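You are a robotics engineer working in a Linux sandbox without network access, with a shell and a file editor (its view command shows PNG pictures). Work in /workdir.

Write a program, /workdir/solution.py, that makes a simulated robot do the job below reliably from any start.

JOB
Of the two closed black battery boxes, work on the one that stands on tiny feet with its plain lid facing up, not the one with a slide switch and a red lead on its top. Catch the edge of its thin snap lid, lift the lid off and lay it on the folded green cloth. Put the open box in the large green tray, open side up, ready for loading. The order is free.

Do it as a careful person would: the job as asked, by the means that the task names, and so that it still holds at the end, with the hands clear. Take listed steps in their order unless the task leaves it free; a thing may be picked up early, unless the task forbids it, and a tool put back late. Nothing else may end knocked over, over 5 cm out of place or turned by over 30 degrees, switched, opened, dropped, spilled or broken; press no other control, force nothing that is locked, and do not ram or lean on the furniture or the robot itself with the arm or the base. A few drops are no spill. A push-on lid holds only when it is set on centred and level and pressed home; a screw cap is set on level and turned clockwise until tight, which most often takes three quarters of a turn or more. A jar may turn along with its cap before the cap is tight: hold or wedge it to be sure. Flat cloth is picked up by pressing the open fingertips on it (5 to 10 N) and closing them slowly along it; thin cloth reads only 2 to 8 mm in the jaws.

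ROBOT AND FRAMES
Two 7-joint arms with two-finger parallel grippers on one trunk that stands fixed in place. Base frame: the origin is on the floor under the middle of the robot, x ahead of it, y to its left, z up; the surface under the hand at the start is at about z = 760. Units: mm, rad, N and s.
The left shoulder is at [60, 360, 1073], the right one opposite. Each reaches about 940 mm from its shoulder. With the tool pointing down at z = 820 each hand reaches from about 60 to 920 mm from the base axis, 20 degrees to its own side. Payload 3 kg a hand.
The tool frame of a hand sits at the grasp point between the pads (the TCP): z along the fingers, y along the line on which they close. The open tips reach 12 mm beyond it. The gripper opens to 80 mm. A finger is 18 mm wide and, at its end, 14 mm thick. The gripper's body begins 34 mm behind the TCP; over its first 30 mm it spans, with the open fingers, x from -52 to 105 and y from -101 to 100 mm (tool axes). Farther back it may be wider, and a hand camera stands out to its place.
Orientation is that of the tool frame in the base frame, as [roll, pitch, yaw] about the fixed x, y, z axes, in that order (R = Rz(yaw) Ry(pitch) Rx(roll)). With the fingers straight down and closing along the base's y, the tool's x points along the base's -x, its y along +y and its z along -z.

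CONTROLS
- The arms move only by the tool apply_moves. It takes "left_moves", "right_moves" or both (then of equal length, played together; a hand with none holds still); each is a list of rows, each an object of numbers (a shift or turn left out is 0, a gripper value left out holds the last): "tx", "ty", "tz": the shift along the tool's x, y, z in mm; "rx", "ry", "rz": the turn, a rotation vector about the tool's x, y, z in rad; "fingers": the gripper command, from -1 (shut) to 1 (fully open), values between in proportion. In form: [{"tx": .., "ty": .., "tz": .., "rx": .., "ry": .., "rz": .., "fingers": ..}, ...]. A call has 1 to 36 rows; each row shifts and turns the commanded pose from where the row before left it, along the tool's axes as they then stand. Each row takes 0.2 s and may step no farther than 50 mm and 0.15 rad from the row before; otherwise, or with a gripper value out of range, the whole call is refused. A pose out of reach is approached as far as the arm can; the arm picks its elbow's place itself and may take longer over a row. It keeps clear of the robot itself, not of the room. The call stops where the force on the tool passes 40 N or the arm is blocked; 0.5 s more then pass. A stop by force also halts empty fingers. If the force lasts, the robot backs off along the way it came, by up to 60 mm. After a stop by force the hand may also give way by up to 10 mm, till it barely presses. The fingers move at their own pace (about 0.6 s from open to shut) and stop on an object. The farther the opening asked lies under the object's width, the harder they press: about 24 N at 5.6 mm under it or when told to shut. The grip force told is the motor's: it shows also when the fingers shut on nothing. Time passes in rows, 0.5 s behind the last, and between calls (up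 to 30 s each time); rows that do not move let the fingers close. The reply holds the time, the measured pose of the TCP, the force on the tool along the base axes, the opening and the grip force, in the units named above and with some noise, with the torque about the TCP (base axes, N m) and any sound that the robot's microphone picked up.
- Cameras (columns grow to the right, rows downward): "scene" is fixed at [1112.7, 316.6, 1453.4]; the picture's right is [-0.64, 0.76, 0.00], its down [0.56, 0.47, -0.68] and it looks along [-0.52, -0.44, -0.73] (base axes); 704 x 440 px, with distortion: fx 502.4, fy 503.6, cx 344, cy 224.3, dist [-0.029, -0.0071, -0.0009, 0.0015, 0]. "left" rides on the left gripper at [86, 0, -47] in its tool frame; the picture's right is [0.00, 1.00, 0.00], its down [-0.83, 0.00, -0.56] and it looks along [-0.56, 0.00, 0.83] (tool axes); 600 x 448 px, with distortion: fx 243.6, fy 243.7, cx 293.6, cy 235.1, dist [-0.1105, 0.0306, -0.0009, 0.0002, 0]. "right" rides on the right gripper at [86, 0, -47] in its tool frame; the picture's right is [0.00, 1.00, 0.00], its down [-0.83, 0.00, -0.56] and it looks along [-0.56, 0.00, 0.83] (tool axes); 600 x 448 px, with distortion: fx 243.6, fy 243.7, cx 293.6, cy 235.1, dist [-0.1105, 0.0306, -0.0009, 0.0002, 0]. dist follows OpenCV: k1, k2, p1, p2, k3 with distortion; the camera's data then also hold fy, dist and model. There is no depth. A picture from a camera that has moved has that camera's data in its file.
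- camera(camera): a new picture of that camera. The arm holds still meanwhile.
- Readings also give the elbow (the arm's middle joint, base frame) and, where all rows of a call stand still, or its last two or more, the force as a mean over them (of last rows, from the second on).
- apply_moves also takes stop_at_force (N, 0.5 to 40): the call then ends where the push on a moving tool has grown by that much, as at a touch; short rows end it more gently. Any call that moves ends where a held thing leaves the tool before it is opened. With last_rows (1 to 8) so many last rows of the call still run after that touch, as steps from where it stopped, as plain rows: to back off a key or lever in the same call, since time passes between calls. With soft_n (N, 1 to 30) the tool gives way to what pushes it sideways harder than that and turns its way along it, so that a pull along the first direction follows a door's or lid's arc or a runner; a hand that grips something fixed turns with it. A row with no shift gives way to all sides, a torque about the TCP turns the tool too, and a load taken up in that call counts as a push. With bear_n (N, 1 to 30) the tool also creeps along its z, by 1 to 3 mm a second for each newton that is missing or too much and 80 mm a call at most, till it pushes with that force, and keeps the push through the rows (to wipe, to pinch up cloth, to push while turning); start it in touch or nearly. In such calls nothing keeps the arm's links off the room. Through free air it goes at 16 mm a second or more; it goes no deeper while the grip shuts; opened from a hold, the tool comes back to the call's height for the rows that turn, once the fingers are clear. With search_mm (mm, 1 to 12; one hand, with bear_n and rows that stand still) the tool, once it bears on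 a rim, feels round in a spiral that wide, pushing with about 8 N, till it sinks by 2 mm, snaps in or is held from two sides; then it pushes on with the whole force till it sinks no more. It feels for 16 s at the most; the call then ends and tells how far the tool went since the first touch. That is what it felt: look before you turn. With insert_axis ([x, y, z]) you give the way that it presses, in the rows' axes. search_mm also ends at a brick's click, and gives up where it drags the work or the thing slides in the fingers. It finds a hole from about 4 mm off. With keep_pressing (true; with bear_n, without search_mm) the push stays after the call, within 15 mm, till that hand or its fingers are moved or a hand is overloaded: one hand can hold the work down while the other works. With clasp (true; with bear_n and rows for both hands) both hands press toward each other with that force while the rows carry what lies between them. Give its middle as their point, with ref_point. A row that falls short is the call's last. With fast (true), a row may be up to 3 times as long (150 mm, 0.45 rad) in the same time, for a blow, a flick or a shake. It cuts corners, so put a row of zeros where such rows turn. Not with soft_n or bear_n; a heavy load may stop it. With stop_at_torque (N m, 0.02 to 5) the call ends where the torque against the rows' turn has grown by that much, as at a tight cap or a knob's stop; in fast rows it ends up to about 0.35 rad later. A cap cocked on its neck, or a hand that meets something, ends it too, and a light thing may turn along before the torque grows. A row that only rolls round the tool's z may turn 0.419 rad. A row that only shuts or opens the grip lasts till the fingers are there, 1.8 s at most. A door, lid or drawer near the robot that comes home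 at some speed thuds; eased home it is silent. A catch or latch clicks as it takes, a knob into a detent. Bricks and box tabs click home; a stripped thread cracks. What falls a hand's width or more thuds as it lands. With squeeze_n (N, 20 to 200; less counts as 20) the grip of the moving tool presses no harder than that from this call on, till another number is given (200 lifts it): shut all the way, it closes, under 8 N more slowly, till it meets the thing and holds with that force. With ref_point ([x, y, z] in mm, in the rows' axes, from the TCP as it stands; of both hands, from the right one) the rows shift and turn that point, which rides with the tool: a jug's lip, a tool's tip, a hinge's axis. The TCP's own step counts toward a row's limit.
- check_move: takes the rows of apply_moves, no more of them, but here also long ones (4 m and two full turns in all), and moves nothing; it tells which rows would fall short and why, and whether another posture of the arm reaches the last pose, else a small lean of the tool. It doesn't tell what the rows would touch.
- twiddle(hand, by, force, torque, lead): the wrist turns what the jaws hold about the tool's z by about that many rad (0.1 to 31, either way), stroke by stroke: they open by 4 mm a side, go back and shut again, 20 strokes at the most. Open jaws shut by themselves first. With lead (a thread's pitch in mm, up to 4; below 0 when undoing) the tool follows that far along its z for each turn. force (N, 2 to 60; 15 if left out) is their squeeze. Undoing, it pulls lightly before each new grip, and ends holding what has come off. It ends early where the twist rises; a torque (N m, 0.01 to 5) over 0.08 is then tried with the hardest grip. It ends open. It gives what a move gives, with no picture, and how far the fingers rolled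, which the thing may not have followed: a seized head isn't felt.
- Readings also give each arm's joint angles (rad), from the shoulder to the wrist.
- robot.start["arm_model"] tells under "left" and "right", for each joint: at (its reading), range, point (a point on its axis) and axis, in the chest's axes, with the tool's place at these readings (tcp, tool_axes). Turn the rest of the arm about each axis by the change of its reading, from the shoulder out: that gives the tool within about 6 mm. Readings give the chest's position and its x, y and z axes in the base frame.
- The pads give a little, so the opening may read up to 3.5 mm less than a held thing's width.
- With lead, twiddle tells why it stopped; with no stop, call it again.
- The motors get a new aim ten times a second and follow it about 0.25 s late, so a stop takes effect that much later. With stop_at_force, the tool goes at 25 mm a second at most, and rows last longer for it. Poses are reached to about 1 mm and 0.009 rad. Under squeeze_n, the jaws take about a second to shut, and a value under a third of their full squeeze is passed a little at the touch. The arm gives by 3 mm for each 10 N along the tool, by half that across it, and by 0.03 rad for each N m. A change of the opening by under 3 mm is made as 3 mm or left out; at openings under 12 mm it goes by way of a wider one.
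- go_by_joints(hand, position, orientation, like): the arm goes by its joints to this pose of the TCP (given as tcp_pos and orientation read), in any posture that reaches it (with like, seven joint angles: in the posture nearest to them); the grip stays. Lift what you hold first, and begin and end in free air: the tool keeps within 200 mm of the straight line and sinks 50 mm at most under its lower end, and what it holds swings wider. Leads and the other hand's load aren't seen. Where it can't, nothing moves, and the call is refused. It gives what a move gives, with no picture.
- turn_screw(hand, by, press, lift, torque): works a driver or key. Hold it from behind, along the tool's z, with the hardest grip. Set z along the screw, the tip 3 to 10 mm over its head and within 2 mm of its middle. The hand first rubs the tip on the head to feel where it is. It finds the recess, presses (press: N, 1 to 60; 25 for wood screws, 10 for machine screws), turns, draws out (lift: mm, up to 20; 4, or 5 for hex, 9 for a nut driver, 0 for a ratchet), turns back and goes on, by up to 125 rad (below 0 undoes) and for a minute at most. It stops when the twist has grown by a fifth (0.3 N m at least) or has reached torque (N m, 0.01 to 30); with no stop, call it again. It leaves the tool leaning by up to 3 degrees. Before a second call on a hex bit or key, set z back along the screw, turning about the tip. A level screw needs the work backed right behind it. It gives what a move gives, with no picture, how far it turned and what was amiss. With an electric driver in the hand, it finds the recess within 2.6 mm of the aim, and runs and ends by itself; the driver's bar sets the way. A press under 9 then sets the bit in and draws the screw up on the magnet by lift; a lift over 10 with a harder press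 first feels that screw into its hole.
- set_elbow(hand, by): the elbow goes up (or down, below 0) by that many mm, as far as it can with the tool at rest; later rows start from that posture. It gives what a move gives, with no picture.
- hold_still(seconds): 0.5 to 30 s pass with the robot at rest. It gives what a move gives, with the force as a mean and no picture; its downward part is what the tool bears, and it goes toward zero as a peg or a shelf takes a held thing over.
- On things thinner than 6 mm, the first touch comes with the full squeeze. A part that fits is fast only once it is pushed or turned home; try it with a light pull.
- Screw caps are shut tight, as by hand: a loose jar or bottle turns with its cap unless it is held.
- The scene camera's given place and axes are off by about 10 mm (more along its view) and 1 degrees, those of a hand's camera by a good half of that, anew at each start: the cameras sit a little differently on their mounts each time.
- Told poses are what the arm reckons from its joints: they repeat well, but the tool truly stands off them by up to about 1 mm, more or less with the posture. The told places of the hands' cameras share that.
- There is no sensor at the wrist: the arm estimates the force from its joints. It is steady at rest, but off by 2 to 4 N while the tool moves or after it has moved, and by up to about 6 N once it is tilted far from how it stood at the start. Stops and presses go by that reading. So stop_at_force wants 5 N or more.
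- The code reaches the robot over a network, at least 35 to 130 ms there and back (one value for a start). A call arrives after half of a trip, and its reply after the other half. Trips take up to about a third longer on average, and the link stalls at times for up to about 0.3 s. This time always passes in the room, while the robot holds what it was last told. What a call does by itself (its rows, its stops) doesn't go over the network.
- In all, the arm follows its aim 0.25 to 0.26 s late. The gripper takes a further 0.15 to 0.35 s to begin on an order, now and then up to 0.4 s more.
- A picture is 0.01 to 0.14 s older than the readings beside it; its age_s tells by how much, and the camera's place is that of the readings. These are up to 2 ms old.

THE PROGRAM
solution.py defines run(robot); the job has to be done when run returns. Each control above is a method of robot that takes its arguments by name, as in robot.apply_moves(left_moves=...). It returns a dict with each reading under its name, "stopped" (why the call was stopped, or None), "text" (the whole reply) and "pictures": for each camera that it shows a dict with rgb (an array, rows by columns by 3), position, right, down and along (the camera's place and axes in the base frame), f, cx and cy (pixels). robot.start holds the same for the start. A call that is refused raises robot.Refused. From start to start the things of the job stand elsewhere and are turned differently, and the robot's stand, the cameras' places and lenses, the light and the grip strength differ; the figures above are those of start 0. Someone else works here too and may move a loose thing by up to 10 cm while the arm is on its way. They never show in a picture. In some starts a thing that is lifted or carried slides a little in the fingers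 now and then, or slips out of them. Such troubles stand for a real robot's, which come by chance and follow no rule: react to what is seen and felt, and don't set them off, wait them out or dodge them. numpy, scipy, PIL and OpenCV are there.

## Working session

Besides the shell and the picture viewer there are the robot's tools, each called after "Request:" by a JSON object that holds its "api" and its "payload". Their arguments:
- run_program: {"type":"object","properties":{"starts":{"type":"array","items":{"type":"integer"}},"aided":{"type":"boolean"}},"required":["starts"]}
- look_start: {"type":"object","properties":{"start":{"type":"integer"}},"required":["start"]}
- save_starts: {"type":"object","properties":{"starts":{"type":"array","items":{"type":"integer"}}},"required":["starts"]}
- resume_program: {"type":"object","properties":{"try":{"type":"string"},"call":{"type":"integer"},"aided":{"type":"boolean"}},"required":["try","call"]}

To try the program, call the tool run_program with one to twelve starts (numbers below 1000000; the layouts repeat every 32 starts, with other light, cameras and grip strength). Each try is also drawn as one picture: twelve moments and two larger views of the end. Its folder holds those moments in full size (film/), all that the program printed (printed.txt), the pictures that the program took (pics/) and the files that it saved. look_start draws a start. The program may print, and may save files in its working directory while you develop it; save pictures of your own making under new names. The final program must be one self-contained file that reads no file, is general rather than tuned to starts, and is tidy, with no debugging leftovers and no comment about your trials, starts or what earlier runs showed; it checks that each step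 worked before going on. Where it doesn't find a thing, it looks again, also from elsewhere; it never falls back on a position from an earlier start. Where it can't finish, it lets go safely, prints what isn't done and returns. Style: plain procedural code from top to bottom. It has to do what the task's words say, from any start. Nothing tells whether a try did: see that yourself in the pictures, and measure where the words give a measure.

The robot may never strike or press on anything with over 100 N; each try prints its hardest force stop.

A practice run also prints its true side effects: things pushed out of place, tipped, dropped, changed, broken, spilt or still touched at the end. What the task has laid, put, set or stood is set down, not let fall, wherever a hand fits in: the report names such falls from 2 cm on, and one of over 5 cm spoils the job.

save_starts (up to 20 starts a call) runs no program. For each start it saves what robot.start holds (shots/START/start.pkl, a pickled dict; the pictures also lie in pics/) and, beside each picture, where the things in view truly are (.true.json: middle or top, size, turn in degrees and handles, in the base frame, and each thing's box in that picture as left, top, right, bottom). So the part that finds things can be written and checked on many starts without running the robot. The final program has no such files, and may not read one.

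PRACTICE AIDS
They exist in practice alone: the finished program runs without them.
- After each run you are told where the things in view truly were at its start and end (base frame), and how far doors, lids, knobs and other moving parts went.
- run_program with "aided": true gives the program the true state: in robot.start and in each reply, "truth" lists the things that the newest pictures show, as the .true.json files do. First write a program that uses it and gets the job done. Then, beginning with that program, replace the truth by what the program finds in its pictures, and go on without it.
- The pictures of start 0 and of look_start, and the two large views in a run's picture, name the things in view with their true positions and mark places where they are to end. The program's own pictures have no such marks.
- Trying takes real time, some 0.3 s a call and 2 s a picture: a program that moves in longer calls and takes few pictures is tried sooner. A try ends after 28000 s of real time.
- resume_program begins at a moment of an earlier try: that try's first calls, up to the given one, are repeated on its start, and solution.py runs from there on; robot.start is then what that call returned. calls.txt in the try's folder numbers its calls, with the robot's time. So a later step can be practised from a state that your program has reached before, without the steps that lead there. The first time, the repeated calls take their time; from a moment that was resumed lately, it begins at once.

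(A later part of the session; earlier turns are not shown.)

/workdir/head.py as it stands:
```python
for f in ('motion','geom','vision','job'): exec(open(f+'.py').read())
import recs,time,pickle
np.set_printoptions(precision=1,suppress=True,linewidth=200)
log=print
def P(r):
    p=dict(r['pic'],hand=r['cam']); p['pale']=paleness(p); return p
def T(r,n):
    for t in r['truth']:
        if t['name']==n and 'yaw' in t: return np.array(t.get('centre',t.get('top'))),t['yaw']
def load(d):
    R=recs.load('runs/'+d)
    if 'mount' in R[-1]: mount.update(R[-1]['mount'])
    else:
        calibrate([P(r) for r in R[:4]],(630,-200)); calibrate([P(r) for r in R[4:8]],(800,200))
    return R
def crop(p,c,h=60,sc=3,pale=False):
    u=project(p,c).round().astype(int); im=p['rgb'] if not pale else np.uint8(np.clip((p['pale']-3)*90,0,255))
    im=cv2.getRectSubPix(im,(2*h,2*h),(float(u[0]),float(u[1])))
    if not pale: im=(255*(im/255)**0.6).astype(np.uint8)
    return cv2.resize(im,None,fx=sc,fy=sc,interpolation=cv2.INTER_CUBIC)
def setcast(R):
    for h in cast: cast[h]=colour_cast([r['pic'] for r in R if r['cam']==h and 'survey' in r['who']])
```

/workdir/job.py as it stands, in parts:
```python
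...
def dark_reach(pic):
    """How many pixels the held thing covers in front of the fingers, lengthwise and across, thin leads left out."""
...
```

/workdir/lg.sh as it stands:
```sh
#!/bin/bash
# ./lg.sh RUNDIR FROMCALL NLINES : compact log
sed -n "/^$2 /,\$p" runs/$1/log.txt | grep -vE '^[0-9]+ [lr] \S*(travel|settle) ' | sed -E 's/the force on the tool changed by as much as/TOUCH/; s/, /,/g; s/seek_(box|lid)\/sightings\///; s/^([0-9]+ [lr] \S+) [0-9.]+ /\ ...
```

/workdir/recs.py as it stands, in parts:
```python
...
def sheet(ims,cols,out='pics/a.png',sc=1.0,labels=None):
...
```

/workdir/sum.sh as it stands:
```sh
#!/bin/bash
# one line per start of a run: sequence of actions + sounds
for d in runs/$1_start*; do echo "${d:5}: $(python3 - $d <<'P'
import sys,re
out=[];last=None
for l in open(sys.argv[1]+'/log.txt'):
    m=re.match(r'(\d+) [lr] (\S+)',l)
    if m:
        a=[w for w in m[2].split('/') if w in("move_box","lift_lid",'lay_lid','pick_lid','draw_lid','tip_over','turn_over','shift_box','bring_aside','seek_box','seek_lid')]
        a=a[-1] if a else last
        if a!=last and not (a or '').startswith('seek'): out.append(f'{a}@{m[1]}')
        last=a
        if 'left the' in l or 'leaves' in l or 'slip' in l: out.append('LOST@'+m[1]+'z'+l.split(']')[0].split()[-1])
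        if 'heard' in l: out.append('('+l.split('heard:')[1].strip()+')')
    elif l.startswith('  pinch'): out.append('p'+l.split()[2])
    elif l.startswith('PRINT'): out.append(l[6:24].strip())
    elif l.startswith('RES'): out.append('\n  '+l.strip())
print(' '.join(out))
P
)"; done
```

Request:
{"api": "run_program", "payload": {"starts": [96,98,103,106,107,108,109,110,111,112], "aided": true}}

```text
start 96: the program ran to its end; ended at 241 s after 176 calls; force stops 0; side effects: none; picture: runs/053_start96/film.png
truly, at the start (base frame, mm): footed battery box middle [864.0, 123.0, 770.0], turned -94.0 degrees; folded cleaning cloth middle [658.0, -371.0, 770.0], turned -149.0 degrees; kit tray top [716.0, -119.0, 762.0], turned 2.0 degrees; pliers middle [693.0, 758.0, 768.0], turned -85.0 degrees; kit tray middle [716.0, -119.0, 774.0], turned 2.0 degrees; black probe lead middle [749.0, 590.0, 766.0]; propeller middle [558.0, -566.0, 804.0], turned to 0.0 degrees (shut 0.0, open 360.0); motor module middle [550.0, -560.0, 780.0], turned -90.0 degrees; cross screwdriver middle [720.0, 960.0, 775.0], turned -82.0 degrees; red probe lead middle [749.0, 529.0, 766.0]; lamp module middle [650.0, -560.0, 775.0], turned -90.0 degrees; black probe middle [832.0, 622.0, 765.0], turned -90.0 degrees; practice board middle [820.0, 880.0, 762.0], turned -90.0 degrees; red button cap middle [873.0, -273.0, 773.0], slid to -0.0 (shut 0.0, open 0.0)
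truly, at the end (base frame, mm): footed battery box middle [667.0, -116.0, 771.0], turned -104.0 degrees; folded cleaning cloth middle [658.0, -371.0, 770.0], turned -149.0 degrees; kit tray top [717.0, -119.0, 762.0], turned 2.0 degrees; propeller middle [558.0, -566.0, 804.0], turned to 0.0 degrees (shut 0.0, open 360.0); motor module middle [550.0, -560.0, 780.0], turned -90.0 degrees; lamp module middle [650.0, -560.0, 775.0], turned -90.0 degrees; red jumper pin middle [702.0, 277.0, 763.0], turned 162.0 degrees; red jumper wire middle [715.0, 312.0, 762.0]; footed battery box lid middle [657.0, -370.0, 781.0], turned -104.0 degrees; red jumper pin middle [716.0, 251.0, 763.0], turned -80.0 degrees; red jumper wire middle [729.0, 314.0, 762.0]; alkaline battery middle [748.0, 253.0, 768.0], turned 3.0 degrees; alkaline battery middle [748.0, 239.0, 768.0], turned 3.0 degrees; purple nine volt battery middle [747.0, 216.0, 769.0], turned -89.0 degrees; voltmeter module middle [750.0, -560.0, 771.0], turned -90.0 degrees; microphone board middle [797.0, 250.0, 766.0], turned -90.0 degrees
truly, parts that move: propeller turns from 0 (shut) to 360 (open) degrees: 0 at the start, 0 to 0 on the way, 0 at the end; red button cap slides from 0 (shut) to 0 (open) mm: -0 at the start, -0 to -0 on the way, -0 at the end; green button cap slides from 0 (shut) to 0 (open) mm: -0 at the start, -0 to -0 on the way, -0 at the end; blue button cap slides from 0 (shut) to 0 (open) mm: -0 at the start, -0 to -0 on the way, -0 at the end; white button cap slides from 0 (shut) to 0 (open) mm: -0 at the start, -0 to -0 on the way, -0 at the end; yellow button cap slides from 0 (shut) to 0 (open) mm: -0 at the start, -0 to -0 on the way, -0 at the end; flat battery box switch slides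 from -3 (shut) to 0 (open) mm: -0 at the start, -0 to -0 on the way, -0 at the end
Done: the lid lies on the cloth
Done: the open box stands in the tray

start 98: the program ran to its end; ended at 199 s after 140 calls; force stops 0; side effects: none; picture: runs/053_start98/film.png
truly, at the start (base frame, mm): footed battery box middle [814.0, 123.0, 770.0], turned -94.0 degrees; folded cleaning cloth middle [627.0, -398.0, 770.0], turned 166.0 degrees; kit tray top [583.0, -140.0, 763.0], turned -90.0 degrees; kit tray middle [583.0, -140.0, 775.0], turned -90.0 degrees; red jumper wire middle [665.0, 312.0, 762.0]; red jumper wire middle [679.0, 314.0, 762.0]; alkaline battery middle [698.0, 253.0, 768.0], turned 3.0 degrees; alkaline battery middle [698.0, 239.0, 768.0], turned 3.0 degrees; black jumper wire middle [670.0, 353.0, 762.0]; purple nine volt battery middle [697.0, 216.0, 769.0], turned -89.0 degrees; orange jumper wire middle [686.0, 354.0, 762.0]; green jumper wire middle [692.0, 358.0, 762.0]; white jumper wire middle [698.0, 354.0, 762.0]; blue jumper wire middle [705.0, 358.0, 762.0]; yellow jumper wire middle [711.0, 349.0, 762.0]; red battery lead middle [715.0, 152.0, 771.0]
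truly, at the end (base frame, mm): footed battery box middle [584.0, -91.0, 771.0], turned 175.0 degrees; folded cleaning cloth middle [627.0, -398.0, 770.0], turned 166.0 degrees; kit tray top [583.0, -141.0, 763.0], turned -90.0 degrees; propeller middle [508.0, -566.0, 804.0], turned to 0.0 degrees (shut 0.0, open 360.0); motor module middle [500.0, -560.0, 780.0], turned -90.0 degrees; lamp module middle [600.0, -560.0, 775.0], turned -90.0 degrees; footed battery box lid middle [628.0, -396.0, 781.0], turned 176.0 degrees; alkaline battery middle [698.0, 253.0, 768.0], turned 3.0 degrees; alkaline battery middle [698.0, 239.0, 768.0], turned 3.0 degrees; purple nine volt battery middle [697.0, 216.0, 769.0], turned -89.0 degrees; voltmeter module middle [700.0, -560.0, 771.0], turned -90.0 degrees; microphone board middle [747.0, 251.0, 766.0], turned -90.0 degrees; line sensor middle [782.0, 318.0, 765.0], turned -83.0 degrees; red battery lead middle [715.0, 152.0, 771.0]; black battery lead middle [717.0, 154.0, 770.0]; digit display middle [777.0, 251.0, 767.0], turned -93.0 degrees
truly, parts that move: red button cap slides from 0 (shut) to 0 (open) mm: -0 at the start, -0 to -0 on the way, -0 at the end; green button cap slides from 0 (shut) to 0 (open) mm: -0 at the start, -0 to -0 on the way, -0 at the end; blue button cap slides from 0 (shut) to 0 (open) mm: -0 at the start, -0 to -0 on the way, -0 at the end; propeller turns from 0 (shut) to 360 (open) degrees: 0 at the start, 0 to 0 on the way, 0 at the end; yellow button cap slides from 0 (shut) to 0 (open) mm: -0 at the start, -0 to -0 on the way, -0 at the end; flat battery box switch slides from -3 (shut) to 0 (open) mm: -0 at the start, -0 to -0 on the way, -0 at the end; gas sensor trimmer turns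 from -120 (shut) to 120 (open) degrees: -0 at the start, -0 to -0 on the way, -0 at the end; microphone board trimmer turns from -120 (shut) to 120 (open) degrees: -0 at the start, -0 to -0 on the way, -0 at the end
Done: the lid lies on the cloth
Done: the open box stands in the tray

start 103: the program ran to its end; ended at 205 s after 144 calls; force stops 0; side effects: none; picture: runs/053_start103/film.png
truly, at the start (base frame, mm): footed battery box middle [814.0, 173.0, 770.0], turned -94.0 degrees; folded cleaning cloth middle [601.0, -346.0, 770.0], turned -113.0 degrees; kit tray top [583.0, -90.0, 763.0], turned -90.0 degrees; purple nine volt battery middle [697.0, 266.0, 769.0], turned -89.0 degrees; kit tray middle [583.0, -90.0, 775.0], turned -90.0 degrees; red battery lead middle [715.0, 202.0, 771.0]; black battery lead middle [717.0, 204.0, 770.0]; alkaline battery middle [698.0, 289.0, 768.0], turned 3.0 degrees; alkaline battery middle [698.0, 303.0, 768.0], turned 3.0 degrees; barrel plug middle [700.0, 153.0, 766.0], turned 107.0 degrees; flat battery box middle [739.0, 227.0, 771.0], turned 86.0 degrees; flat battery box lid middle [739.0, 227.0, 762.0], turned 86.0 degrees; nine volt holder middle [734.0, 175.0, 771.0], turned -99.0 degrees; red jumper wire middle [665.0, 362.0, 762.0]; red jumper wire middle [679.0, 364.0, 762.0]; gas sensor middle [770.0, 252.0, 769.0], turned -92.0 degrees
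truly, at the end (base frame, mm): footed battery box middle [583.0, -41.0, 771.0], turned 180.0 degrees; folded cleaning cloth middle [601.0, -346.0, 770.0], turned -113.0 degrees; kit tray top [583.0, -91.0, 763.0], turned -90.0 degrees; propeller middle [508.0, -516.0, 804.0], turned to 0.0 degrees (shut 0.0, open 360.0); motor module middle [500.0, -510.0, 780.0], turned -90.0 degrees; lamp module middle [600.0, -510.0, 775.0], turned -90.0 degrees; alkaline battery middle [698.0, 303.0, 768.0], turned 3.0 degrees; alkaline battery middle [698.0, 289.0, 768.0], turned 3.0 degrees; purple nine volt battery middle [697.0, 266.0, 769.0], turned -89.0 degrees; footed battery box lid middle [602.0, -346.0, 781.0], turned -180.0 degrees; voltmeter module middle [700.0, -510.0, 771.0], turned -90.0 degrees; red battery lead middle [715.0, 202.0, 771.0]; black battery lead middle [717.0, 204.0, 770.0]; flat battery box middle [739.0, 227.0, 771.0], turned 86.0 degrees; gas sensor middle [770.0, 252.0, 769.0], turned -92.0 degrees; barrel plug middle [700.0, 153.0, 766.0], turned 104.0 degrees
truly, parts that move: red button cap slides from 0 (shut) to 0 (open) mm: -0 at the start, -0 to -0 on the way, -0 at the end; propeller turns from 0 (shut) to 360 (open) degrees: 0 at the start, 0 to 0 on the way, 0 at the end; yellow button cap slides from 0 (shut) to 0 (open) mm: -0 at the start, -0 to -0 on the way, -0 at the end; flat battery box switch slides from -3 (shut) to 0 (open) mm: -0 at the start, -0 to -0 on the way, -0 at the end; gas sensor trimmer turns from -120 (shut) to 120 (open) degrees: -0 at the start, -0 to -0 on the way, -0 at the end; microphone board trimmer turns from -120 (shut) to 120 (open) degrees: -0 at the start, -0 to -0 on the way, 0 at the end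; green button cap slides from 0 (shut) to 0 (open) mm: -0 at the start, -0 to -0 on the way, -0 at the end; white button cap slides from 0 (shut) to 0 (open) mm: -0 at the start, -0 to -0 on the way, -0 at the end
Done: the lid lies on the cloth
Done: the open box stands in the tray

start 106: the program ran to its end; ended at 182 s after 129 calls; force stops 0; side effects: none; picture: runs/053_start106/film.png
truly, at the start (base frame, mm): footed battery box middle [864.0, 123.0, 770.0], turned -94.0 degrees; folded cleaning cloth middle [690.0, -407.0, 770.0], turned -75.0 degrees; kit tray top [674.0, -194.0, 762.0], turned -5.0 degrees; red jumper wire middle [715.0, 312.0, 762.0]; alkaline battery middle [748.0, 253.0, 768.0], turned 3.0 degrees; alkaline battery middle [748.0, 239.0, 768.0], turned 3.0 degrees; purple nine volt battery middle [747.0, 216.0, 769.0], turned -89.0 degrees; red jumper wire middle [729.0, 314.0, 762.0]; black jumper wire middle [720.0, 353.0, 762.0]; orange jumper wire middle [736.0, 354.0, 762.0]; green jumper wire middle [742.0, 358.0, 762.0]; white jumper wire middle [748.0, 353.0, 762.0]; kit tray middle [674.0, -194.0, 774.0], turned -5.0 degrees; blue jumper wire middle [755.0, 358.0, 762.0]; yellow jumper wire middle [761.0, 348.0, 762.0]; red battery lead middle [765.0, 152.0, 771.0]
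truly, at the end (base frame, mm): footed battery box middle [625.0, -189.0, 771.0], turned -111.0 degrees; folded cleaning cloth middle [690.0, -407.0, 770.0], turned -75.0 degrees; kit tray top [675.0, -195.0, 762.0], turned -5.0 degrees; propeller middle [558.0, -566.0, 804.0], turned to 0.0 degrees (shut 0.0, open 360.0); motor module middle [550.0, -560.0, 780.0], turned -90.0 degrees; lamp module middle [650.0, -560.0, 775.0], turned -90.0 degrees; red jumper pin middle [716.0, 251.0, 763.0], turned -80.0 degrees; footed battery box lid middle [689.0, -406.0, 781.0], turned -109.0 degrees; alkaline battery middle [748.0, 253.0, 768.0], turned 3.0 degrees; alkaline battery middle [748.0, 239.0, 768.0], turned 3.0 degrees; purple nine volt battery middle [747.0, 216.0, 769.0], turned -89.0 degrees; voltmeter module middle [750.0, -560.0, 771.0], turned -90.0 degrees; microphone board middle [797.0, 250.0, 766.0], turned -90.0 degrees; red battery lead middle [765.0, 152.0, 771.0]; black battery lead middle [767.0, 154.0, 770.0]; red probe lead middle [749.0, 529.0, 766.0]
truly, parts that move: red button cap slides from 0 (shut) to 0 (open) mm: -0 at the start, -0 to -0 on the way, -0 at the end; green button cap slides from 0 (shut) to 0 (open) mm: -0 at the start, -0 to -0 on the way, -0 at the end; blue button cap slides from 0 (shut) to 0 (open) mm: -0 at the start, -0 to -0 on the way, -0 at the end; propeller turns from 0 (shut) to 360 (open) degrees: 0 at the start, 0 to 0 on the way, 0 at the end; yellow button cap slides from 0 (shut) to 0 (open) mm: -0 at the start, -0 to -0 on the way, -0 at the end; flat battery box switch slides from -3 (shut) to 0 (open) mm: -0 at the start, -0 to -0 on the way, -0 at the end; gas sensor trimmer turns from -120 (shut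) to 120 (open) degrees: -0 at the start, -0 to -0 on the way, -0 at the end; microphone board trimmer turns from -120 (shut) to 120 (open) degrees: -0 at the start, -0 to -0 on the way, -0 at the end
Done: the lid lies on the cloth
Done: the open box stands in the tray

start 107: the program ran to its end; ended at 192 s after 133 calls; force stops 0; side effects: none; picture: runs/053_start107/film.png
truly, at the start (base frame, mm): footed battery box middle [864.0, 123.0, 770.0], turned -94.0 degrees; folded cleaning cloth middle [695.0, -375.0, 770.0], turned -60.0 degrees; kit tray top [667.0, -133.0, 762.0], turned -36.0 degrees; red jumper wire middle [715.0, 312.0, 762.0]; red jumper wire middle [729.0, 314.0, 762.0]; black jumper wire middle [720.0, 353.0, 762.0]; orange jumper pin middle [737.0, 306.0, 763.0], turned -91.0 degrees; alkaline battery middle [748.0, 253.0, 768.0], turned 3.0 degrees; alkaline battery middle [748.0, 239.0, 768.0], turned 3.0 degrees; purple nine volt battery middle [747.0, 216.0, 769.0], turned -89.0 degrees; orange jumper wire middle [736.0, 354.0, 762.0]; green jumper wire middle [742.0, 358.0, 762.0]; white jumper wire middle [748.0, 354.0, 762.0]; blue jumper wire middle [755.0, 358.0, 762.0]; yellow jumper wire middle [761.0, 349.0, 762.0]; red battery lead middle [765.0, 152.0, 771.0]
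truly, at the end (base frame, mm): footed battery box middle [631.0, -99.0, 771.0], turned -141.0 degrees; folded cleaning cloth middle [695.0, -375.0, 770.0], turned -60.0 degrees; kit tray top [668.0, -133.0, 762.0], turned -36.0 degrees; propeller middle [558.0, -566.0, 804.0], turned to 0.0 degrees (shut 0.0, open 360.0); motor module middle [550.0, -560.0, 780.0], turned -90.0 degrees; lamp module middle [650.0, -560.0, 775.0], turned -90.0 degrees; red jumper pin middle [702.0, 277.0, 763.0], turned 162.0 degrees; red jumper wire middle [715.0, 312.0, 762.0]; red jumper wire middle [729.0, 314.0, 762.0]; orange jumper pin middle [737.0, 306.0, 763.0], turned -91.0 degrees; alkaline battery middle [748.0, 253.0, 768.0], turned 3.0 degrees; footed battery box lid middle [696.0, -371.0, 781.0], turned -141.0 degrees; yellow jumper pin middle [759.0, 295.0, 763.0], turned -73.0 degrees; alkaline battery middle [748.0, 239.0, 768.0], turned 3.0 degrees; purple nine volt battery middle [747.0, 216.0, 769.0], turned -89.0 degrees; voltmeter module middle [750.0, -560.0, 771.0], turned -90.0 degrees
truly, parts that move: red button cap slides from 0 (shut) to 0 (open) mm: -0 at the start, -0 to -0 on the way, -0 at the end; propeller turns from 0 (shut) to 360 (open) degrees: 0 at the start, 0 to 0 on the way, 0 at the end; yellow button cap slides from 0 (shut) to 0 (open) mm: -0 at the start, -0 to -0 on the way, -0 at the end; flat battery box switch slides from -3 (shut) to 0 (open) mm: -0 at the start, -0 to -0 on the way, -0 at the end; gas sensor trimmer turns from -120 (shut) to 120 (open) degrees: -0 at the start, -0 to -0 on the way, -0 at the end; microphone board trimmer turns from -120 (shut) to 120 (open) degrees: 0 at the start, 0 to 0 on the way, 0 at the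 end; green button cap slides from 0 (shut) to 0 (open) mm: -0 at the start, -0 to -0 on the way, -0 at the end; white button cap slides from 0 (shut) to 0 (open) mm: -0 at the start, -0 to -0 on the way, -0 at the end
Done: the lid lies on the cloth
Done: the open box stands in the tray

start 108: the program ran to its end; ended at 639 s after 477 calls; force stops 0; side effects: box a tipped; footed battery box was let fall 3 cm into its place; picture: runs/053_start108/film.png
truly, at the start (base frame, mm): footed battery box middle [814.0, 123.0, 770.0], turned -94.0 degrees; folded cleaning cloth middle [643.0, -370.0, 770.0], turned 65.0 degrees; kit tray top [625.0, -153.0, 762.0], turned -6.0 degrees; pliers middle [643.0, 758.0, 768.0], turned -85.0 degrees; black probe lead middle [699.0, 590.0, 766.0]; kit tray middle [625.0, -153.0, 774.0], turned -6.0 degrees; red probe lead middle [699.0, 529.0, 766.0]; cross screwdriver middle [670.0, 960.0, 775.0], turned -82.0 degrees; black probe middle [782.0, 622.0, 765.0], turned -90.0 degrees; propeller middle [508.0, -566.0, 804.0], turned to 0.0 degrees (shut 0.0, open 360.0); practice board middle [770.0, 880.0, 762.0], turned -90.0 degrees; motor module middle [500.0, -560.0, 780.0], turned -90.0 degrees; lamp module middle [600.0, -560.0, 775.0], turned -90.0 degrees; red button cap middle [823.0, -273.0, 773.0], slid to -0.0 (shut 0.0, open 0.0); green button cap middle [831.0, -293.0, 773.0], slid to -0.0 (shut 0.0, open 0.0)
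truly, at the end (base frame, mm): footed battery box middle [572.0, -103.0, 771.0], turned 91.0 degrees; folded cleaning cloth middle [644.0, -370.0, 770.0], turned 65.0 degrees; kit tray top [641.0, -135.0, 762.0], turned -3.0 degrees; propeller middle [508.0, -566.0, 804.0], turned to 0.0 degrees (shut 0.0, open 360.0); motor module middle [500.0, -560.0, 780.0], turned -90.0 degrees; lamp module middle [600.0, -560.0, 775.0], turned -90.0 degrees; red jumper wire middle [665.0, 312.0, 762.0]; red jumper pin middle [652.0, 277.0, 763.0], turned 162.0 degrees; black jumper wire middle [670.0, 353.0, 762.0]; red jumper wire middle [679.0, 314.0, 762.0]; orange jumper wire middle [686.0, 354.0, 762.0]; green jumper wire middle [692.0, 358.0, 762.0]; white jumper wire middle [698.0, 353.0, 762.0]; footed battery box lid middle [635.0, -368.0, 781.0], turned -100.0 degrees; alkaline battery middle [698.0, 253.0, 768.0], turned 3.0 degrees; blue jumper wire middle [705.0, 358.0, 762.0]
truly, parts that move: propeller turns from 0 (shut) to 360 (open) degrees: 0 at the start, 0 to 0 on the way, 0 at the end; red button cap slides from 0 (shut) to 0 (open) mm: -0 at the start, -0 to -0 on the way, -0 at the end; green button cap slides from 0 (shut) to 0 (open) mm: -0 at the start, -0 to -0 on the way, -0 at the end; blue button cap slides from 0 (shut) to 0 (open) mm: -0 at the start, -0 to -0 on the way, -0 at the end; white button cap slides from 0 (shut) to 0 (open) mm: -0 at the start, -0 to -0 on the way, -0 at the end; yellow button cap slides from 0 (shut) to 0 (open) mm: -0 at the start, -0 to -0 on the way, -0 at the end; flat battery box switch slides from -3 (shut) to 0 (open) mm: -0 at the start, -0 to -0 on the way, -0 at the end; gas sensor trimmer turns from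 -120 (shut) to 120 (open) degrees: -0 at the start, -0 to -0 on the way, 0 at the end
Done: the lid lies on the cloth
NOT done: the open box stands in the tray

start 109: the program ran to its end; ended at 136 s after 89 calls; force stops 0; side effects: none; picture: runs/053_start109/film.png
truly, at the start (base frame, mm): footed battery box middle [864.0, 173.0, 770.0], turned -94.0 degrees; folded cleaning cloth middle [663.0, -333.0, 770.0], turned 63.0 degrees; kit tray top [633.0, -90.0, 763.0], turned -90.0 degrees; kit tray middle [633.0, -90.0, 775.0], turned -90.0 degrees; purple nine volt battery middle [747.0, 266.0, 769.0], turned -89.0 degrees; alkaline battery middle [748.0, 289.0, 768.0], turned 3.0 degrees; alkaline battery middle [748.0, 303.0, 768.0], turned 3.0 degrees; red battery lead middle [765.0, 202.0, 771.0]; black battery lead middle [767.0, 204.0, 770.0]; red jumper wire middle [715.0, 362.0, 762.0]; barrel plug middle [750.0, 153.0, 766.0], turned 107.0 degrees; red jumper wire middle [729.0, 364.0, 762.0]; flat battery box lid middle [789.0, 227.0, 762.0], turned 86.0 degrees; black jumper wire middle [720.0, 403.0, 762.0]; flat battery box middle [789.0, 227.0, 771.0], turned 86.0 degrees; nine volt holder middle [784.0, 175.0, 771.0], turned -99.0 degrees
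truly, at the end (base frame, mm): footed battery box middle [630.0, -37.0, 771.0], turned -175.0 degrees; folded cleaning cloth middle [663.0, -333.0, 770.0], turned 63.0 degrees; kit tray top [633.0, -90.0, 763.0], turned -90.0 degrees; propeller middle [558.0, -516.0, 804.0], turned to 0.0 degrees (shut 0.0, open 360.0); motor module middle [550.0, -510.0, 780.0], turned -90.0 degrees; lamp module middle [650.0, -510.0, 775.0], turned -90.0 degrees; red jumper wire middle [715.0, 362.0, 762.0]; red jumper wire middle [729.0, 364.0, 762.0]; black jumper wire middle [720.0, 403.0, 762.0]; alkaline battery middle [748.0, 303.0, 768.0], turned 3.0 degrees; alkaline battery middle [748.0, 289.0, 768.0], turned 3.0 degrees; purple nine volt battery middle [747.0, 266.0, 769.0], turned -89.0 degrees; orange jumper wire middle [736.0, 404.0, 762.0]; footed battery box lid middle [654.0, -329.0, 781.0], turned -180.0 degrees; green jumper wire middle [742.0, 408.0, 762.0]; white jumper wire middle [748.0, 403.0, 762.0]
truly, parts that move: red button cap slides from 0 (shut) to 0 (open) mm: -0 at the start, -0 to -0 on the way, -0 at the end; green button cap slides from 0 (shut) to 0 (open) mm: -0 at the start, -0 to -0 on the way, -0 at the end; blue button cap slides from 0 (shut) to 0 (open) mm: -0 at the start, -0 to -0 on the way, -0 at the end; white button cap slides from 0 (shut) to 0 (open) mm: -0 at the start, -0 to -0 on the way, -0 at the end; propeller turns from 0 (shut) to 360 (open) degrees: 0 at the start, 0 to 0 on the way, 0 at the end; yellow button cap slides from 0 (shut) to 0 (open) mm: -0 at the start, -0 to -0 on the way, -0 at the end; flat battery box switch slides from -3 (shut) to 0 (open) mm: -0 at the start, -0 to -0 on the way, -0 at the end
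Done: the lid lies on the cloth
Done: the open box stands in the tray

start 110: the program ran to its end; ended at 191 s after 131 calls; force stops 0; side effects: none; picture: runs/053_start110/film.png
truly, at the start (base frame, mm): footed battery box middle [814.0, 123.0, 770.0], turned -94.0 degrees; folded cleaning cloth middle [657.0, -409.0, 770.0], turned -64.0 degrees; kit tray top [616.0, -150.0, 763.0], turned -81.0 degrees; pliers middle [643.0, 758.0, 768.0], turned -85.0 degrees; kit tray middle [616.0, -150.0, 775.0], turned -81.0 degrees; black probe lead middle [699.0, 590.0, 766.0]; red probe lead middle [699.0, 529.0, 766.0]; cross screwdriver middle [670.0, 960.0, 775.0], turned -82.0 degrees; black probe middle [782.0, 622.0, 765.0], turned -90.0 degrees; propeller middle [508.0, -566.0, 804.0], turned to 0.0 degrees (shut 0.0, open 360.0); practice board middle [770.0, 880.0, 762.0], turned -90.0 degrees; motor module middle [500.0, -560.0, 780.0], turned -90.0 degrees; red button cap middle [823.0, -273.0, 773.0], slid to -0.0 (shut 0.0, open 0.0); green button cap middle [831.0, -293.0, 773.0], slid to -0.0 (shut 0.0, open 0.0); lamp module middle [600.0, -560.0, 775.0], turned -90.0 degrees; red probe middle [782.0, 498.0, 765.0], turned -90.0 degrees
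truly, at the end (base frame, mm): footed battery box middle [611.0, -103.0, 771.0], turned 177.0 degrees; folded cleaning cloth middle [657.0, -409.0, 770.0], turned -64.0 degrees; kit tray top [616.0, -150.0, 763.0], turned -81.0 degrees; propeller middle [508.0, -566.0, 804.0], turned to 0.0 degrees (shut 0.0, open 360.0); motor module middle [500.0, -560.0, 780.0], turned -90.0 degrees; lamp module middle [600.0, -560.0, 775.0], turned -90.0 degrees; footed battery box lid middle [655.0, -405.0, 781.0], turned 177.0 degrees; alkaline battery middle [698.0, 253.0, 768.0], turned 3.0 degrees; alkaline battery middle [698.0, 239.0, 768.0], turned 3.0 degrees; purple nine volt battery middle [697.0, 216.0, 769.0], turned -89.0 degrees; voltmeter module middle [700.0, -560.0, 771.0], turned -90.0 degrees; microphone board middle [747.0, 251.0, 766.0], turned -90.0 degrees; line sensor middle [782.0, 318.0, 765.0], turned -83.0 degrees; red battery lead middle [715.0, 152.0, 771.0]; black battery lead middle [717.0, 154.0, 770.0]; digit display middle [777.0, 251.0, 767.0], turned -93.0 degrees
truly, parts that move: propeller turns from 0 (shut) to 360 (open) degrees: 0 at the start, 0 to 0 on the way, 0 at the end; red button cap slides from 0 (shut) to 0 (open) mm: -0 at the start, -0 to -0 on the way, -0 at the end; green button cap slides from 0 (shut) to 0 (open) mm: -0 at the start, -0 to -0 on the way, -0 at the end; blue button cap slides from 0 (shut) to 0 (open) mm: -0 at the start, -0 to -0 on the way, -0 at the end; white button cap slides from 0 (shut) to 0 (open) mm: -0 at the start, -0 to -0 on the way, -0 at the end; yellow button cap slides from 0 (shut) to 0 (open) mm: -0 at the start, -0 to -0 on the way, -0 at the end; flat battery box switch slides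 from -3 (shut) to 0 (open) mm: -0 at the start, -0 to -0 on the way, -0 at the end; gas sensor trimmer turns from -120 (shut) to 120 (open) degrees: -0 at the start, -0 to -0 on the way, -0 at the end
Done: the lid lies on the cloth
Done: the open box stands in the tray

start 111: the program ran to its end; ended at 158 s after 107 calls; force stops 0; side effects: none; picture: runs/053_start111/film.png
truly, at the start (base frame, mm): footed battery box middle [864.0, 173.0, 770.0], turned -94.0 degrees; folded cleaning cloth middle [631.0, -341.0, 770.0], turned 1.0 degrees; kit tray top [648.0, -85.0, 762.0], turned 154.0 degrees; kit tray middle [648.0, -85.0, 774.0], turned 154.0 degrees; red jumper pin middle [716.0, 301.0, 763.0], turned -80.0 degrees; red jumper wire middle [715.0, 362.0, 762.0]; red jumper wire middle [729.0, 364.0, 762.0]; alkaline battery middle [748.0, 303.0, 768.0], turned 3.0 degrees; red button cap middle [873.0, -223.0, 773.0], slid to -0.0 (shut 0.0, open 0.0); black jumper wire middle [720.0, 403.0, 762.0]; purple nine volt battery middle [747.0, 266.0, 769.0], turned -89.0 degrees; alkaline battery middle [748.0, 289.0, 768.0], turned 3.0 degrees; green button cap middle [881.0, -243.0, 773.0], slid to -0.0 (shut 0.0, open 0.0); orange jumper wire middle [736.0, 404.0, 762.0]; green jumper wire middle [742.0, 408.0, 762.0]; white jumper wire middle [748.0, 403.0, 762.0]
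truly, at the end (base frame, mm): footed battery box middle [607.0, -59.0, 771.0], turned -131.0 degrees; folded cleaning cloth middle [631.0, -341.0, 770.0], turned 1.0 degrees; kit tray top [648.0, -85.0, 762.0], turned 154.0 degrees; propeller middle [558.0, -516.0, 804.0], turned to 0.0 degrees (shut 0.0, open 360.0); motor module middle [550.0, -510.0, 780.0], turned -90.0 degrees; lamp module middle [650.0, -510.0, 775.0], turned -90.0 degrees; red jumper pin middle [702.0, 327.0, 763.0], turned 162.0 degrees; red jumper pin middle [716.0, 301.0, 763.0], turned -80.0 degrees; red jumper wire middle [715.0, 362.0, 762.0]; footed battery box lid middle [630.0, -334.0, 781.0], turned -132.0 degrees; black jumper pin middle [730.0, 360.0, 763.0], turned -73.0 degrees; red jumper wire middle [729.0, 364.0, 762.0]; black jumper wire middle [720.0, 403.0, 762.0]; orange jumper pin middle [737.0, 356.0, 763.0], turned -91.0 degrees; alkaline battery middle [748.0, 303.0, 768.0], turned 3.0 degrees; green jumper pin middle [742.0, 362.0, 763.0], turned -82.0 degrees
truly, parts that move: red button cap slides from 0 (shut) to 0 (open) mm: -0 at the start, -0 to -0 on the way, -0 at the end; green button cap slides from 0 (shut) to 0 (open) mm: -0 at the start, -0 to -0 on the way, -0 at the end; blue button cap slides from 0 (shut) to 0 (open) mm: -0 at the start, -0 to -0 on the way, -0 at the end; white button cap slides from 0 (shut) to 0 (open) mm: -0 at the start, -0 to -0 on the way, -0 at the end; propeller turns from 0 (shut) to 360 (open) degrees: 0 at the start, 0 to 0 on the way, 0 at the end; yellow button cap slides from 0 (shut) to 0 (open) mm: -0 at the start, -0 to -0 on the way, -0 at the end; flat battery box switch slides from -3 (shut) to 0 (open) mm: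 -0 at the start, -0 to -0 on the way, -0 at the end
Done: the lid lies on the cloth
Done: the open box stands in the tray

start 112: the program ran to its end; ended at 196 s after 130 calls; force stops 0; side effects: none; picture: runs/053_start112/film.png
truly, at the start (base frame, mm): footed battery box middle [814.0, 123.0, 770.0], turned -94.0 degrees; folded cleaning cloth middle [666.0, -308.0, 770.0], turned 16.0 degrees; kit tray top [655.0, -101.0, 763.0], turned 179.0 degrees; purple nine volt battery middle [697.0, 216.0, 769.0], turned -89.0 degrees; alkaline battery middle [698.0, 239.0, 768.0], turned 3.0 degrees; alkaline battery middle [698.0, 253.0, 768.0], turned 3.0 degrees; red jumper wire middle [665.0, 312.0, 762.0]; red jumper wire middle [679.0, 314.0, 762.0]; red battery lead middle [715.0, 152.0, 771.0]; black battery lead middle [717.0, 154.0, 770.0]; black jumper wire middle [670.0, 353.0, 762.0]; barrel plug middle [700.0, 103.0, 766.0], turned 108.0 degrees; flat battery box middle [739.0, 177.0, 771.0], turned 86.0 degrees; flat battery box lid middle [739.0, 177.0, 762.0], turned 86.0 degrees; orange jumper wire middle [686.0, 354.0, 762.0]; microphone board middle [747.0, 251.0, 766.0], turned -90.0 degrees
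truly, at the end (base frame, mm): footed battery box middle [606.0, -96.0, 771.0], turned -104.0 degrees; folded cleaning cloth middle [666.0, -308.0, 770.0], turned 16.0 degrees; kit tray top [655.0, -101.0, 763.0], turned 179.0 degrees; propeller middle [508.0, -566.0, 804.0], turned to 0.0 degrees (shut 0.0, open 360.0); motor module middle [500.0, -560.0, 780.0], turned -90.0 degrees; lamp module middle [600.0, -560.0, 775.0], turned -90.0 degrees; red jumper wire middle [665.0, 312.0, 762.0]; red jumper pin middle [652.0, 277.0, 763.0], turned 162.0 degrees; black jumper pin middle [680.0, 310.0, 763.0], turned -73.0 degrees; red jumper wire middle [679.0, 314.0, 762.0]; red jumper pin middle [666.0, 251.0, 763.0], turned -80.0 degrees; orange jumper pin middle [687.0, 306.0, 763.0], turned -91.0 degrees; green jumper pin middle [692.0, 312.0, 763.0], turned -82.0 degrees; white jumper pin middle [698.0, 306.0, 763.0], turned -79.0 degrees; blue jumper pin middle [701.0, 312.0, 763.0], turned -77.0 degrees; alkaline battery middle [698.0, 253.0, 768.0], turned 3.0 degrees
truly, parts that move: red button cap slides from 0 (shut) to 0 (open) mm: -0 at the start, -0 to -0 on the way, -0 at the end; green button cap slides from 0 (shut) to 0 (open) mm: -0 at the start, -0 to -0 on the way, -0 at the end; blue button cap slides from 0 (shut) to 0 (open) mm: -0 at the start, -0 to -0 on the way, -0 at the end; propeller turns from 0 (shut) to 360 (open) degrees: 0 at the start, 0 to 0 on the way, 0 at the end; yellow button cap slides from 0 (shut) to 0 (open) mm: -0 at the start, -0 to -0 on the way, -0 at the end; flat battery box switch slides from -3 (shut) to 0 (open) mm: -0 at the start, -0 to -0 on the way, -0 at the end; gas sensor trimmer turns from -120 (shut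) to 120 (open) degrees: -0 at the start, -0 to -0 on the way, -0 at the end; microphone board trimmer turns from -120 (shut) to 120 (open) degrees: -0 at the start, -0 to -0 on the way, -0 at the end
Done: the lid lies on the cloth
Done: the open box stands in the tray
```

```bash
cd /workdir; ./sum.sh 053 | cut -c1-700; grep -h "width" runs/053_*/log.txt | awk '{printf "%.2f ", $3/$2}'
```

```text
053_start103: move_box@22 move_box@38 (pop) (snap) move_box@54 move_box@70 lift_lid@98 p2.1 (pop) p1.9 lay_lid@125 Done: the lid lies Done: the open box
053_start106: move_box@22 (pop) (snap) move_box@38 move_box@54 move_box@70 (pop) (snap) lift_lid@97 (pop) p2.1 lay_lid@110 Done: the lid lies Done: the open box
053_start107: move_box@22 move_box@38 move_box@54 LOST@60z820.2 move_box@66 lift_lid@93 (pop) p2.1 lay_lid@114 Done: the lid lies Done: the open box
053_start108: move_box@22 LOST@28z821.0 move_box@34 move_box@50 LOST@56z820.9 move_box@62 LOST@68z821.8 move_box@74 (pop) LOST@80z823.1 (snap) move_box@86 (pop) (snap) lift_lid@114 (pop) p2.1 lay_lid@132 LOST@132z830.1 pick_lid@146 lay_lid@151 LOST@151z815.1 pick_lid@165 lay_lid@170 move_box@188 move_box@208 move_box@228 move_box@248 move_box@268 move_box@288 move_box@308 move_box@328 move_box@348 move_box@368 move_box@388 move_box@408 move_box@428 move_box@448 move_box@468 Done: the lid lies NOT done: the open
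053_start109: move_box@22 (pop) (snap) lift_lid@49 p2.1 (pop) p1.9 lay_lid@70 Done: the lid lies Done: the open box
053_start110: move_box@22 move_box@38 move_box@54 move_box@70 (pop) (snap) lift_lid@97 (pop) p2.1 lay_lid@112 Done: the lid lies Done: the open box
053_start111: move_box@22 (pop) (snap) lift_lid@49 p2.1 p1.9 (pop) p2.3 lay_lid@88 Done: the lid lies Done: the open box
053_start112: move_box@22 LOST@28z820.8 move_box@34 (pop) LOST@42z821.3 (snap) move_box@51 (pop) (snap) lift_lid@77 (pop) p2.1 LOST@89z811.4 lift_lid@97 p1.3 lay_lid@111 Done: the lid lies Done: the open box
053_start96: move_box@22 lift_lid@49 (pop) p2.1 LOST@64z818.3 lift_lid@72 p1.3 LOST@82z810.6 lift_lid@90 p1.3 LOST@106z809.4 move_box@114 lift_lid@138 p1.3 lay_lid@157 Done: the lid lies Done: the open box
053_start98: move_box@22 move_box@38 move_box@54 LOST@60z817.8 move_box@66 move_box@82 (pop) lift_lid@109 p1.3 lay_lid@121 Done: the lid lies Done: the open box
0.66 0.65 0.65 0.66 0.65 0.65 0.58 0.62 0.61 0.61 0.61 0.61 0.59 0.64 0.93 0.94 0.93 0.88 1.58 0.91 0.91 0.97 0.97 0.95 0.57 0.89 0.89 0.93 0.93 0.93 0.96 0.95 0.94 0.93 0.97 0.97 0.97 0.98 0.99 0.98 0.98 0.57 0.59 0.60 0.60 0.60 0.59 
```

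```bash
cd /workdir; ./lg.sh 053_start108 26 22 | grep -v inspect; echo ...;  ./lg.sh 053_start108 112 200 | grep -vE "inspect|view|settle|lower" | head -64
```

```text
26 l move_box/grip_box/fingers [803.7,123.3,778.0] [-3.142,-0.437,-0.07] [-0.3,-1.8,0.4] g 32.9 17.0 
27 l move_box/hoist (box[814,123,770],-94,0) (lid[814,123,779],-94,0)
28 l move_box/hoist [804.0,123.5,821.0] [-3.14,-0.424,-0.071] [0.7,-2.7,-1.7] g 29.0 0.0 the held thing left the tool; the commanded 
29 l move_box/set_down/let_go/rise [803.8,123.5,836.1] [-3.141,-0.426,-0.071] [-1.0,-2.4,-0.1] g 0.0 2.9 
 thing plain [805.8 122.4 777.5] [173.4 0.1 -0.3] 0.95 0.04 0.037 0.08
35 l move_box/grip_box/hover (box[805,123,770],-96,0) (lid[805,123,779],-96,0)
 hover [805.7 122.6 777.6] [173.6 0.1 -0.3] 0.98
36 l move_box/grip_box [795.0,123.3,808.7] [-3.14,-0.437,-0.112] [-1.4,-2.6,0.4] g 42.3 0.1 
37 l move_box/grip_box [796.0,124.1,779.1] [3.142,-0.43,-0.112] [0.8,-4.0,-0.2] g 42.3 0.1 
38 l move_box/grip_box/fingers [796.0,124.2,779.2] [3.142,-0.43,-0.112] [0.7,-4.0,-0.1] g 32.9 18.5 
39 l move_box/hoist (box[805,123,770],-96,0) (lid[805,123,779],-96,0)
40 l move_box/hoist [796.5,124.4,821.4] [-3.14,-0.438,-0.113] [0.3,-0.1,-0.8] g 32.9 17.8 
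41 l move_box/hoist (box[806,123,812],-96,1) (lid[806,123,822],-96,1)
 width 98 86
42 l move_box/set_down/lower [795.7,124.5,790.7] [-3.14,-0.438,-0.113] [0.8,-2.3,3.1] g 32.9 18.2 
43 l move_box/set_down/lower [796.4,124.6,779.0] [-3.141,-0.436,-0.113] [0.5,-1.8,1.8] g 32.9 18.0 TOUCH 
44 l move_box/set_down/let_go/fingers [796.3,124.5,779.0] [-3.141,-0.436,-0.113] [0.3,-1.7,1.6] g 42.7 0.0 
45 l move_box/set_down/let_go/rise [796.6,124.8,835.3] [-3.141,-0.436,-0.113] [-0.4,-2.5,-2.6] g 42.7 0.2 
 thing plain [806.2 122.9 777.9] [173.8 -0.5 -0.1] 0.95 0.03 0.034 0.09
51 l move_box/grip_box/hover (box[805,124,770],-96,0) (lid[805,124,779],-96,0)
...
115 r lift_lid/hover (box[568,-140,771],-110,0) (lid[569,-141,780],-110,0)
 hover [ 570.2 -140.3 779. ] [159.6 0.7 -0.5] 0.98
116 r lift_lid/feel_top [569.4,-140.4,799.9] [-3.136,0.0,2.784] [-0.4,0.6,-1.0] g 15.0 0.1 
117 r lift_lid/feel_top [570.1,-140.1,793.4] [-3.142,-0.002,2.789] [-0.6,0.1,0.3] g 15.0 0.0 TOUCH 
118 r lift_lid/feel_top [571.2,-139.7,793.2] [3.138,0.002,2.789] [-1.8,0.2,12.1] g 15.0 0.1 
119 r lift_lid/feel_top [570.8,-140.2,793.4] [3.14,0.0,2.789] [-0.4,0.6,4.6] g 15.0 0.1 
120 r lift_lid [569.0,-140.5,797.9] [-3.141,-0.002,2.789] [-1.4,-0.3,0.0] g 15.0 0.1 
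121 r lift_lid/fingers [569.0,-140.6,797.9] [-3.141,-0.002,2.789] [-1.3,-0.2,0.0] g 42.0 0.1 
128 r lift_lid/fingers [570.0,-140.4,791.5] [-3.142,-0.002,2.786] [-0.6,-0.2,0.0] g 31.8 44.3 heard: pop
 pinch 793.4 2.1 2.2 1.9 31.8 True
129 r lift_lid (box[569,-139,771],-110,1) (lid[570,-141,781],-110,0)
130 r lift_lid [570.1,-140.0,830.2] [-3.142,-0.003,2.786] [0.0,1.3,-0.7] g 31.8 43.9 
131 r lift_lid (box[570,-140,771],-110,0) (lid[570,-140,819],-110,0)
 lift 30 55 31.8
132 r lay_lid/carry [598.1,-235.6,830.1] [-3.142,-0.003,2.788] [-1.2,0.2,-1.0] g 0.0 33.7 the held thing left the tool; the commanded 
133 r lay_lid/set_down/let_go/rise [597.9,-235.6,835.7] [-3.14,-0.002,2.786] [-1.4,0.2,-0.7] g 0.0 33.7 
 thing plain [ 603.8 -185.8 764.2] [168.5 -1.9 -0.7] 0.91 0.02 0.021 0.05
 thing hollow [ 571. -140.5 777.5] [160.4 -1.2 -3.8] 0.86 0.07 0.306 0.28
 thing plain [ 604.2 -185.6 763.4] [169.2 -2.7 -1.8] 0.99 0.03 0.038 0.19
 thing hollow [ 571. -140.3 779.4] [160.2 -0.3 2.3] 0.77 0.09 0.324 0.55
 plan -2.8 [ 604.2 -185.6 763.4] 259 68
149 r pick_lid/fingers [605.0,-184.7,774.6] [3.14,-0.002,-1.765] [-1.3,0.0,0.9] g 66.8 17.2 
 picked -0.8 66.8
150 r pick_lid [603.9,-185.0,815.6] [3.142,0.0,-1.758] [-1.0,-0.5,-0.6] g 66.8 16.5 
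151 r lay_lid/carry [613.6,-242.8,815.1] [3.14,0.007,-1.754] [-0.3,-0.4,-0.2] g 54.9 0.0 the held thing left the tool; the commanded 
152 r lay_lid/set_down/let_go/rise [613.1,-242.7,835.8] [-3.141,0.007,-1.752] [-0.7,0.4,-1.5] g 26.9 0.0 
 thing plain [ 611.3 -190. 762.7] [168.7 -1.4 0.8] 0.95 0.02 0.028 0.07
 thing hollow [ 570.6 -140.4 777.6] [160. -1.2 -3.2] 0.84 0.06 0.29 0.25
 thing plain [ 611.2 -189.9 762.8] [169.5 -3. 0.6] 0.89 0.03 0.039 0.1
 thing hollow [ 570.6 -140. 779.5] [159.4 0.6 2.4] 0.74 0.08 0.315 0.65
 plan -3.7 [ 611.2 -189.9 762.8] 259 68
168 r pick_lid/fingers [611.0,-189.4,774.7] [3.14,-0.002,-1.761] [-2.2,-0.7,-0.1] g 66.8 17.0 
 picked -0.1 66.8
169 r pick_lid [610.8,-190.8,815.7] [3.14,-0.002,-1.751] [-1.0,-0.1,-0.1] g 66.8 17.1 
170 r lay_lid/carry [635.1,-367.4,815.5] [3.14,-0.002,-1.751] [-1.2,-0.8,0.3] g 66.8 17.3 
171 r lay_lid/carry (box[566,-120,771],103,180) (lid[635,-368,804],-100,0)
174 r lay_lid/set_down/let_go/fingers [635.1,-367.3,792.7] [3.14,-0.002,-1.751] [-0.2,0.1,1.0] g 76.6 0.0 
175 r lay_lid/set_down/let_go/rise [634.7,-367.3,835.0] [3.14,-0.002,-1.751] [-0.3,-0.6,0.1] g 76.6 0.1 
 thing underside [ 567.1 -119.9 775.3] [13.5 1.4 2. ] 0.99 0.03 0.052 0.4
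 thing plain [ 636. -367.6 780.5] [169.7 -1.1 -0.7] 0.98 0.03 0.041 0.12
189 r move_box/grip_box/hover (box[566,-120,771],103,180) (lid[635,-368,781],-100,0)
 hover [ 567.2 -119.9 775.4] [13.4 1.3 2. ] 0.84
190 r move_box/grip_box [586.2,-114.5,806.8] [-3.14,0.026,-2.908] [-1.3,0.1,0.0] g 41.6 0.0 
191 r move_box/grip_box [587.2,-114.4,800.6] [-3.141,0.026,-2.908] [-1.5,-0.1,1.9] g 41.6 0.1 TOUCH 
192 r move_box/grip_box [585.7,-115.4,806.0] [-3.14,0.026,-2.908] [-2.0,0.3,-0.7] g 41.6 0.0 
193 r move_box/grip_box/fingers [585.7,-115.4,806.0] [-3.14,0.026,-2.908] [-2.0,0.2,-0.7] g 58.8 0.1 
194 r move_box/grip_box [585.4,-115.2,800.3] [-3.141,0.026,-2.908] [-1.1,0.3,1.6] g 58.8 0.1 TOUCH 
195 r move_box/grip_box/rise [586.5,-115.1,835.8] [3.14,0.021,-2.906] [-2.2,-0.6,-0.9] g 58.8 0.1 
 thing underside [ 568. -117.5 775.2] [13.1 1. -0.1] 0.98 0.03 0.052 0.33
 thing plain [ 636.1 -367.5 780.6] [169.6 -1.2 -0.5] 1.0 0.03 0.04 0.12
209 r move_box/grip_box/hover (box[567,-118,771],103,180) (lid[635,-368,781],-100,0)
 hover [ 568.3 -117.5 775.3] [13. 0.9 -0.1] 0.97
210 r move_box/grip_box [587.3,-113.8,806.2] [-3.14,0.014,-2.911] [-1.4,0.2,0.1] g 41.6 0.1 
211 r move_box/grip_box [588.0,-113.2,800.3] [3.141,0.014,-2.91] [-1.0,0.1,1.1] g 41.6 0.1 TOUCH 
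212 r move_box/grip_box [587.6,-113.2,805.8] [-3.138,0.023,-2.911] [-0.5,0.0,-1.0] g 41.6 0.1 
213 r move_box/grip_box/fingers [587.6,-113.1,805.9] [-3.138,0.023,-2.92] [-0.1,0.1,-0.8] g 57.7 0.0 
214 r move_box/grip_box [587.3,-113.3,800.6] [3.141,0.021,-2.916] [-0.9,0.8,-1.0] g 57.7 0.1 TOUCH 
215 r move_box/grip_box/rise [586.7,-113.1,834.9] [3.141,0.021,-2.914] [0.3,0.2,-0.1] g 57.7 0.1 
 thing underside [ 568.4 -117.4 775.7] [12.9 1.4 -0.3] 0.99 0.02 0.051 0.32
 thing plain [ 636. -367.5 780.5] [-10.4 0.9 1. ] 1.0 0.02 0.04 0.12
229 r move_box/grip_box/hover (box[568,-118,771],103,180) (lid[635,-368,781],-100,0)
 hover [ 568. -117.2 775.8] [13.1 1.3 -0.3] 1.0
230 r move_box/grip_box [587.0,-112.8,807.4] [3.138,0.028,-2.915] [-0.6,-0.2,0.5] g 41.6 0.0 
231 r move_box/grip_box [587.6,-112.3,800.2] [3.136,0.028,-2.915] [-1.9,0.3,1.4] g 41.6 0.0 TOUCH 
```

```bash
cd /workdir && python3 - <<'E'
exec(open('head.py').read())
ims=[];L=[]
for d in ('053_start103','053_start106','053_start109'):
    R=[r for r in load(d) if 'hoist' in r['who']]
    for r in R[:2]:
        p=P(r); ims.append(p['rgb'][190:400,150:450].copy()); L.append(f"{d[9:]} {dark_reach(p)[1]}")
recs.sheet(ims,6,sc=0.85,labels=L)
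E
```

```text
(no output)
```

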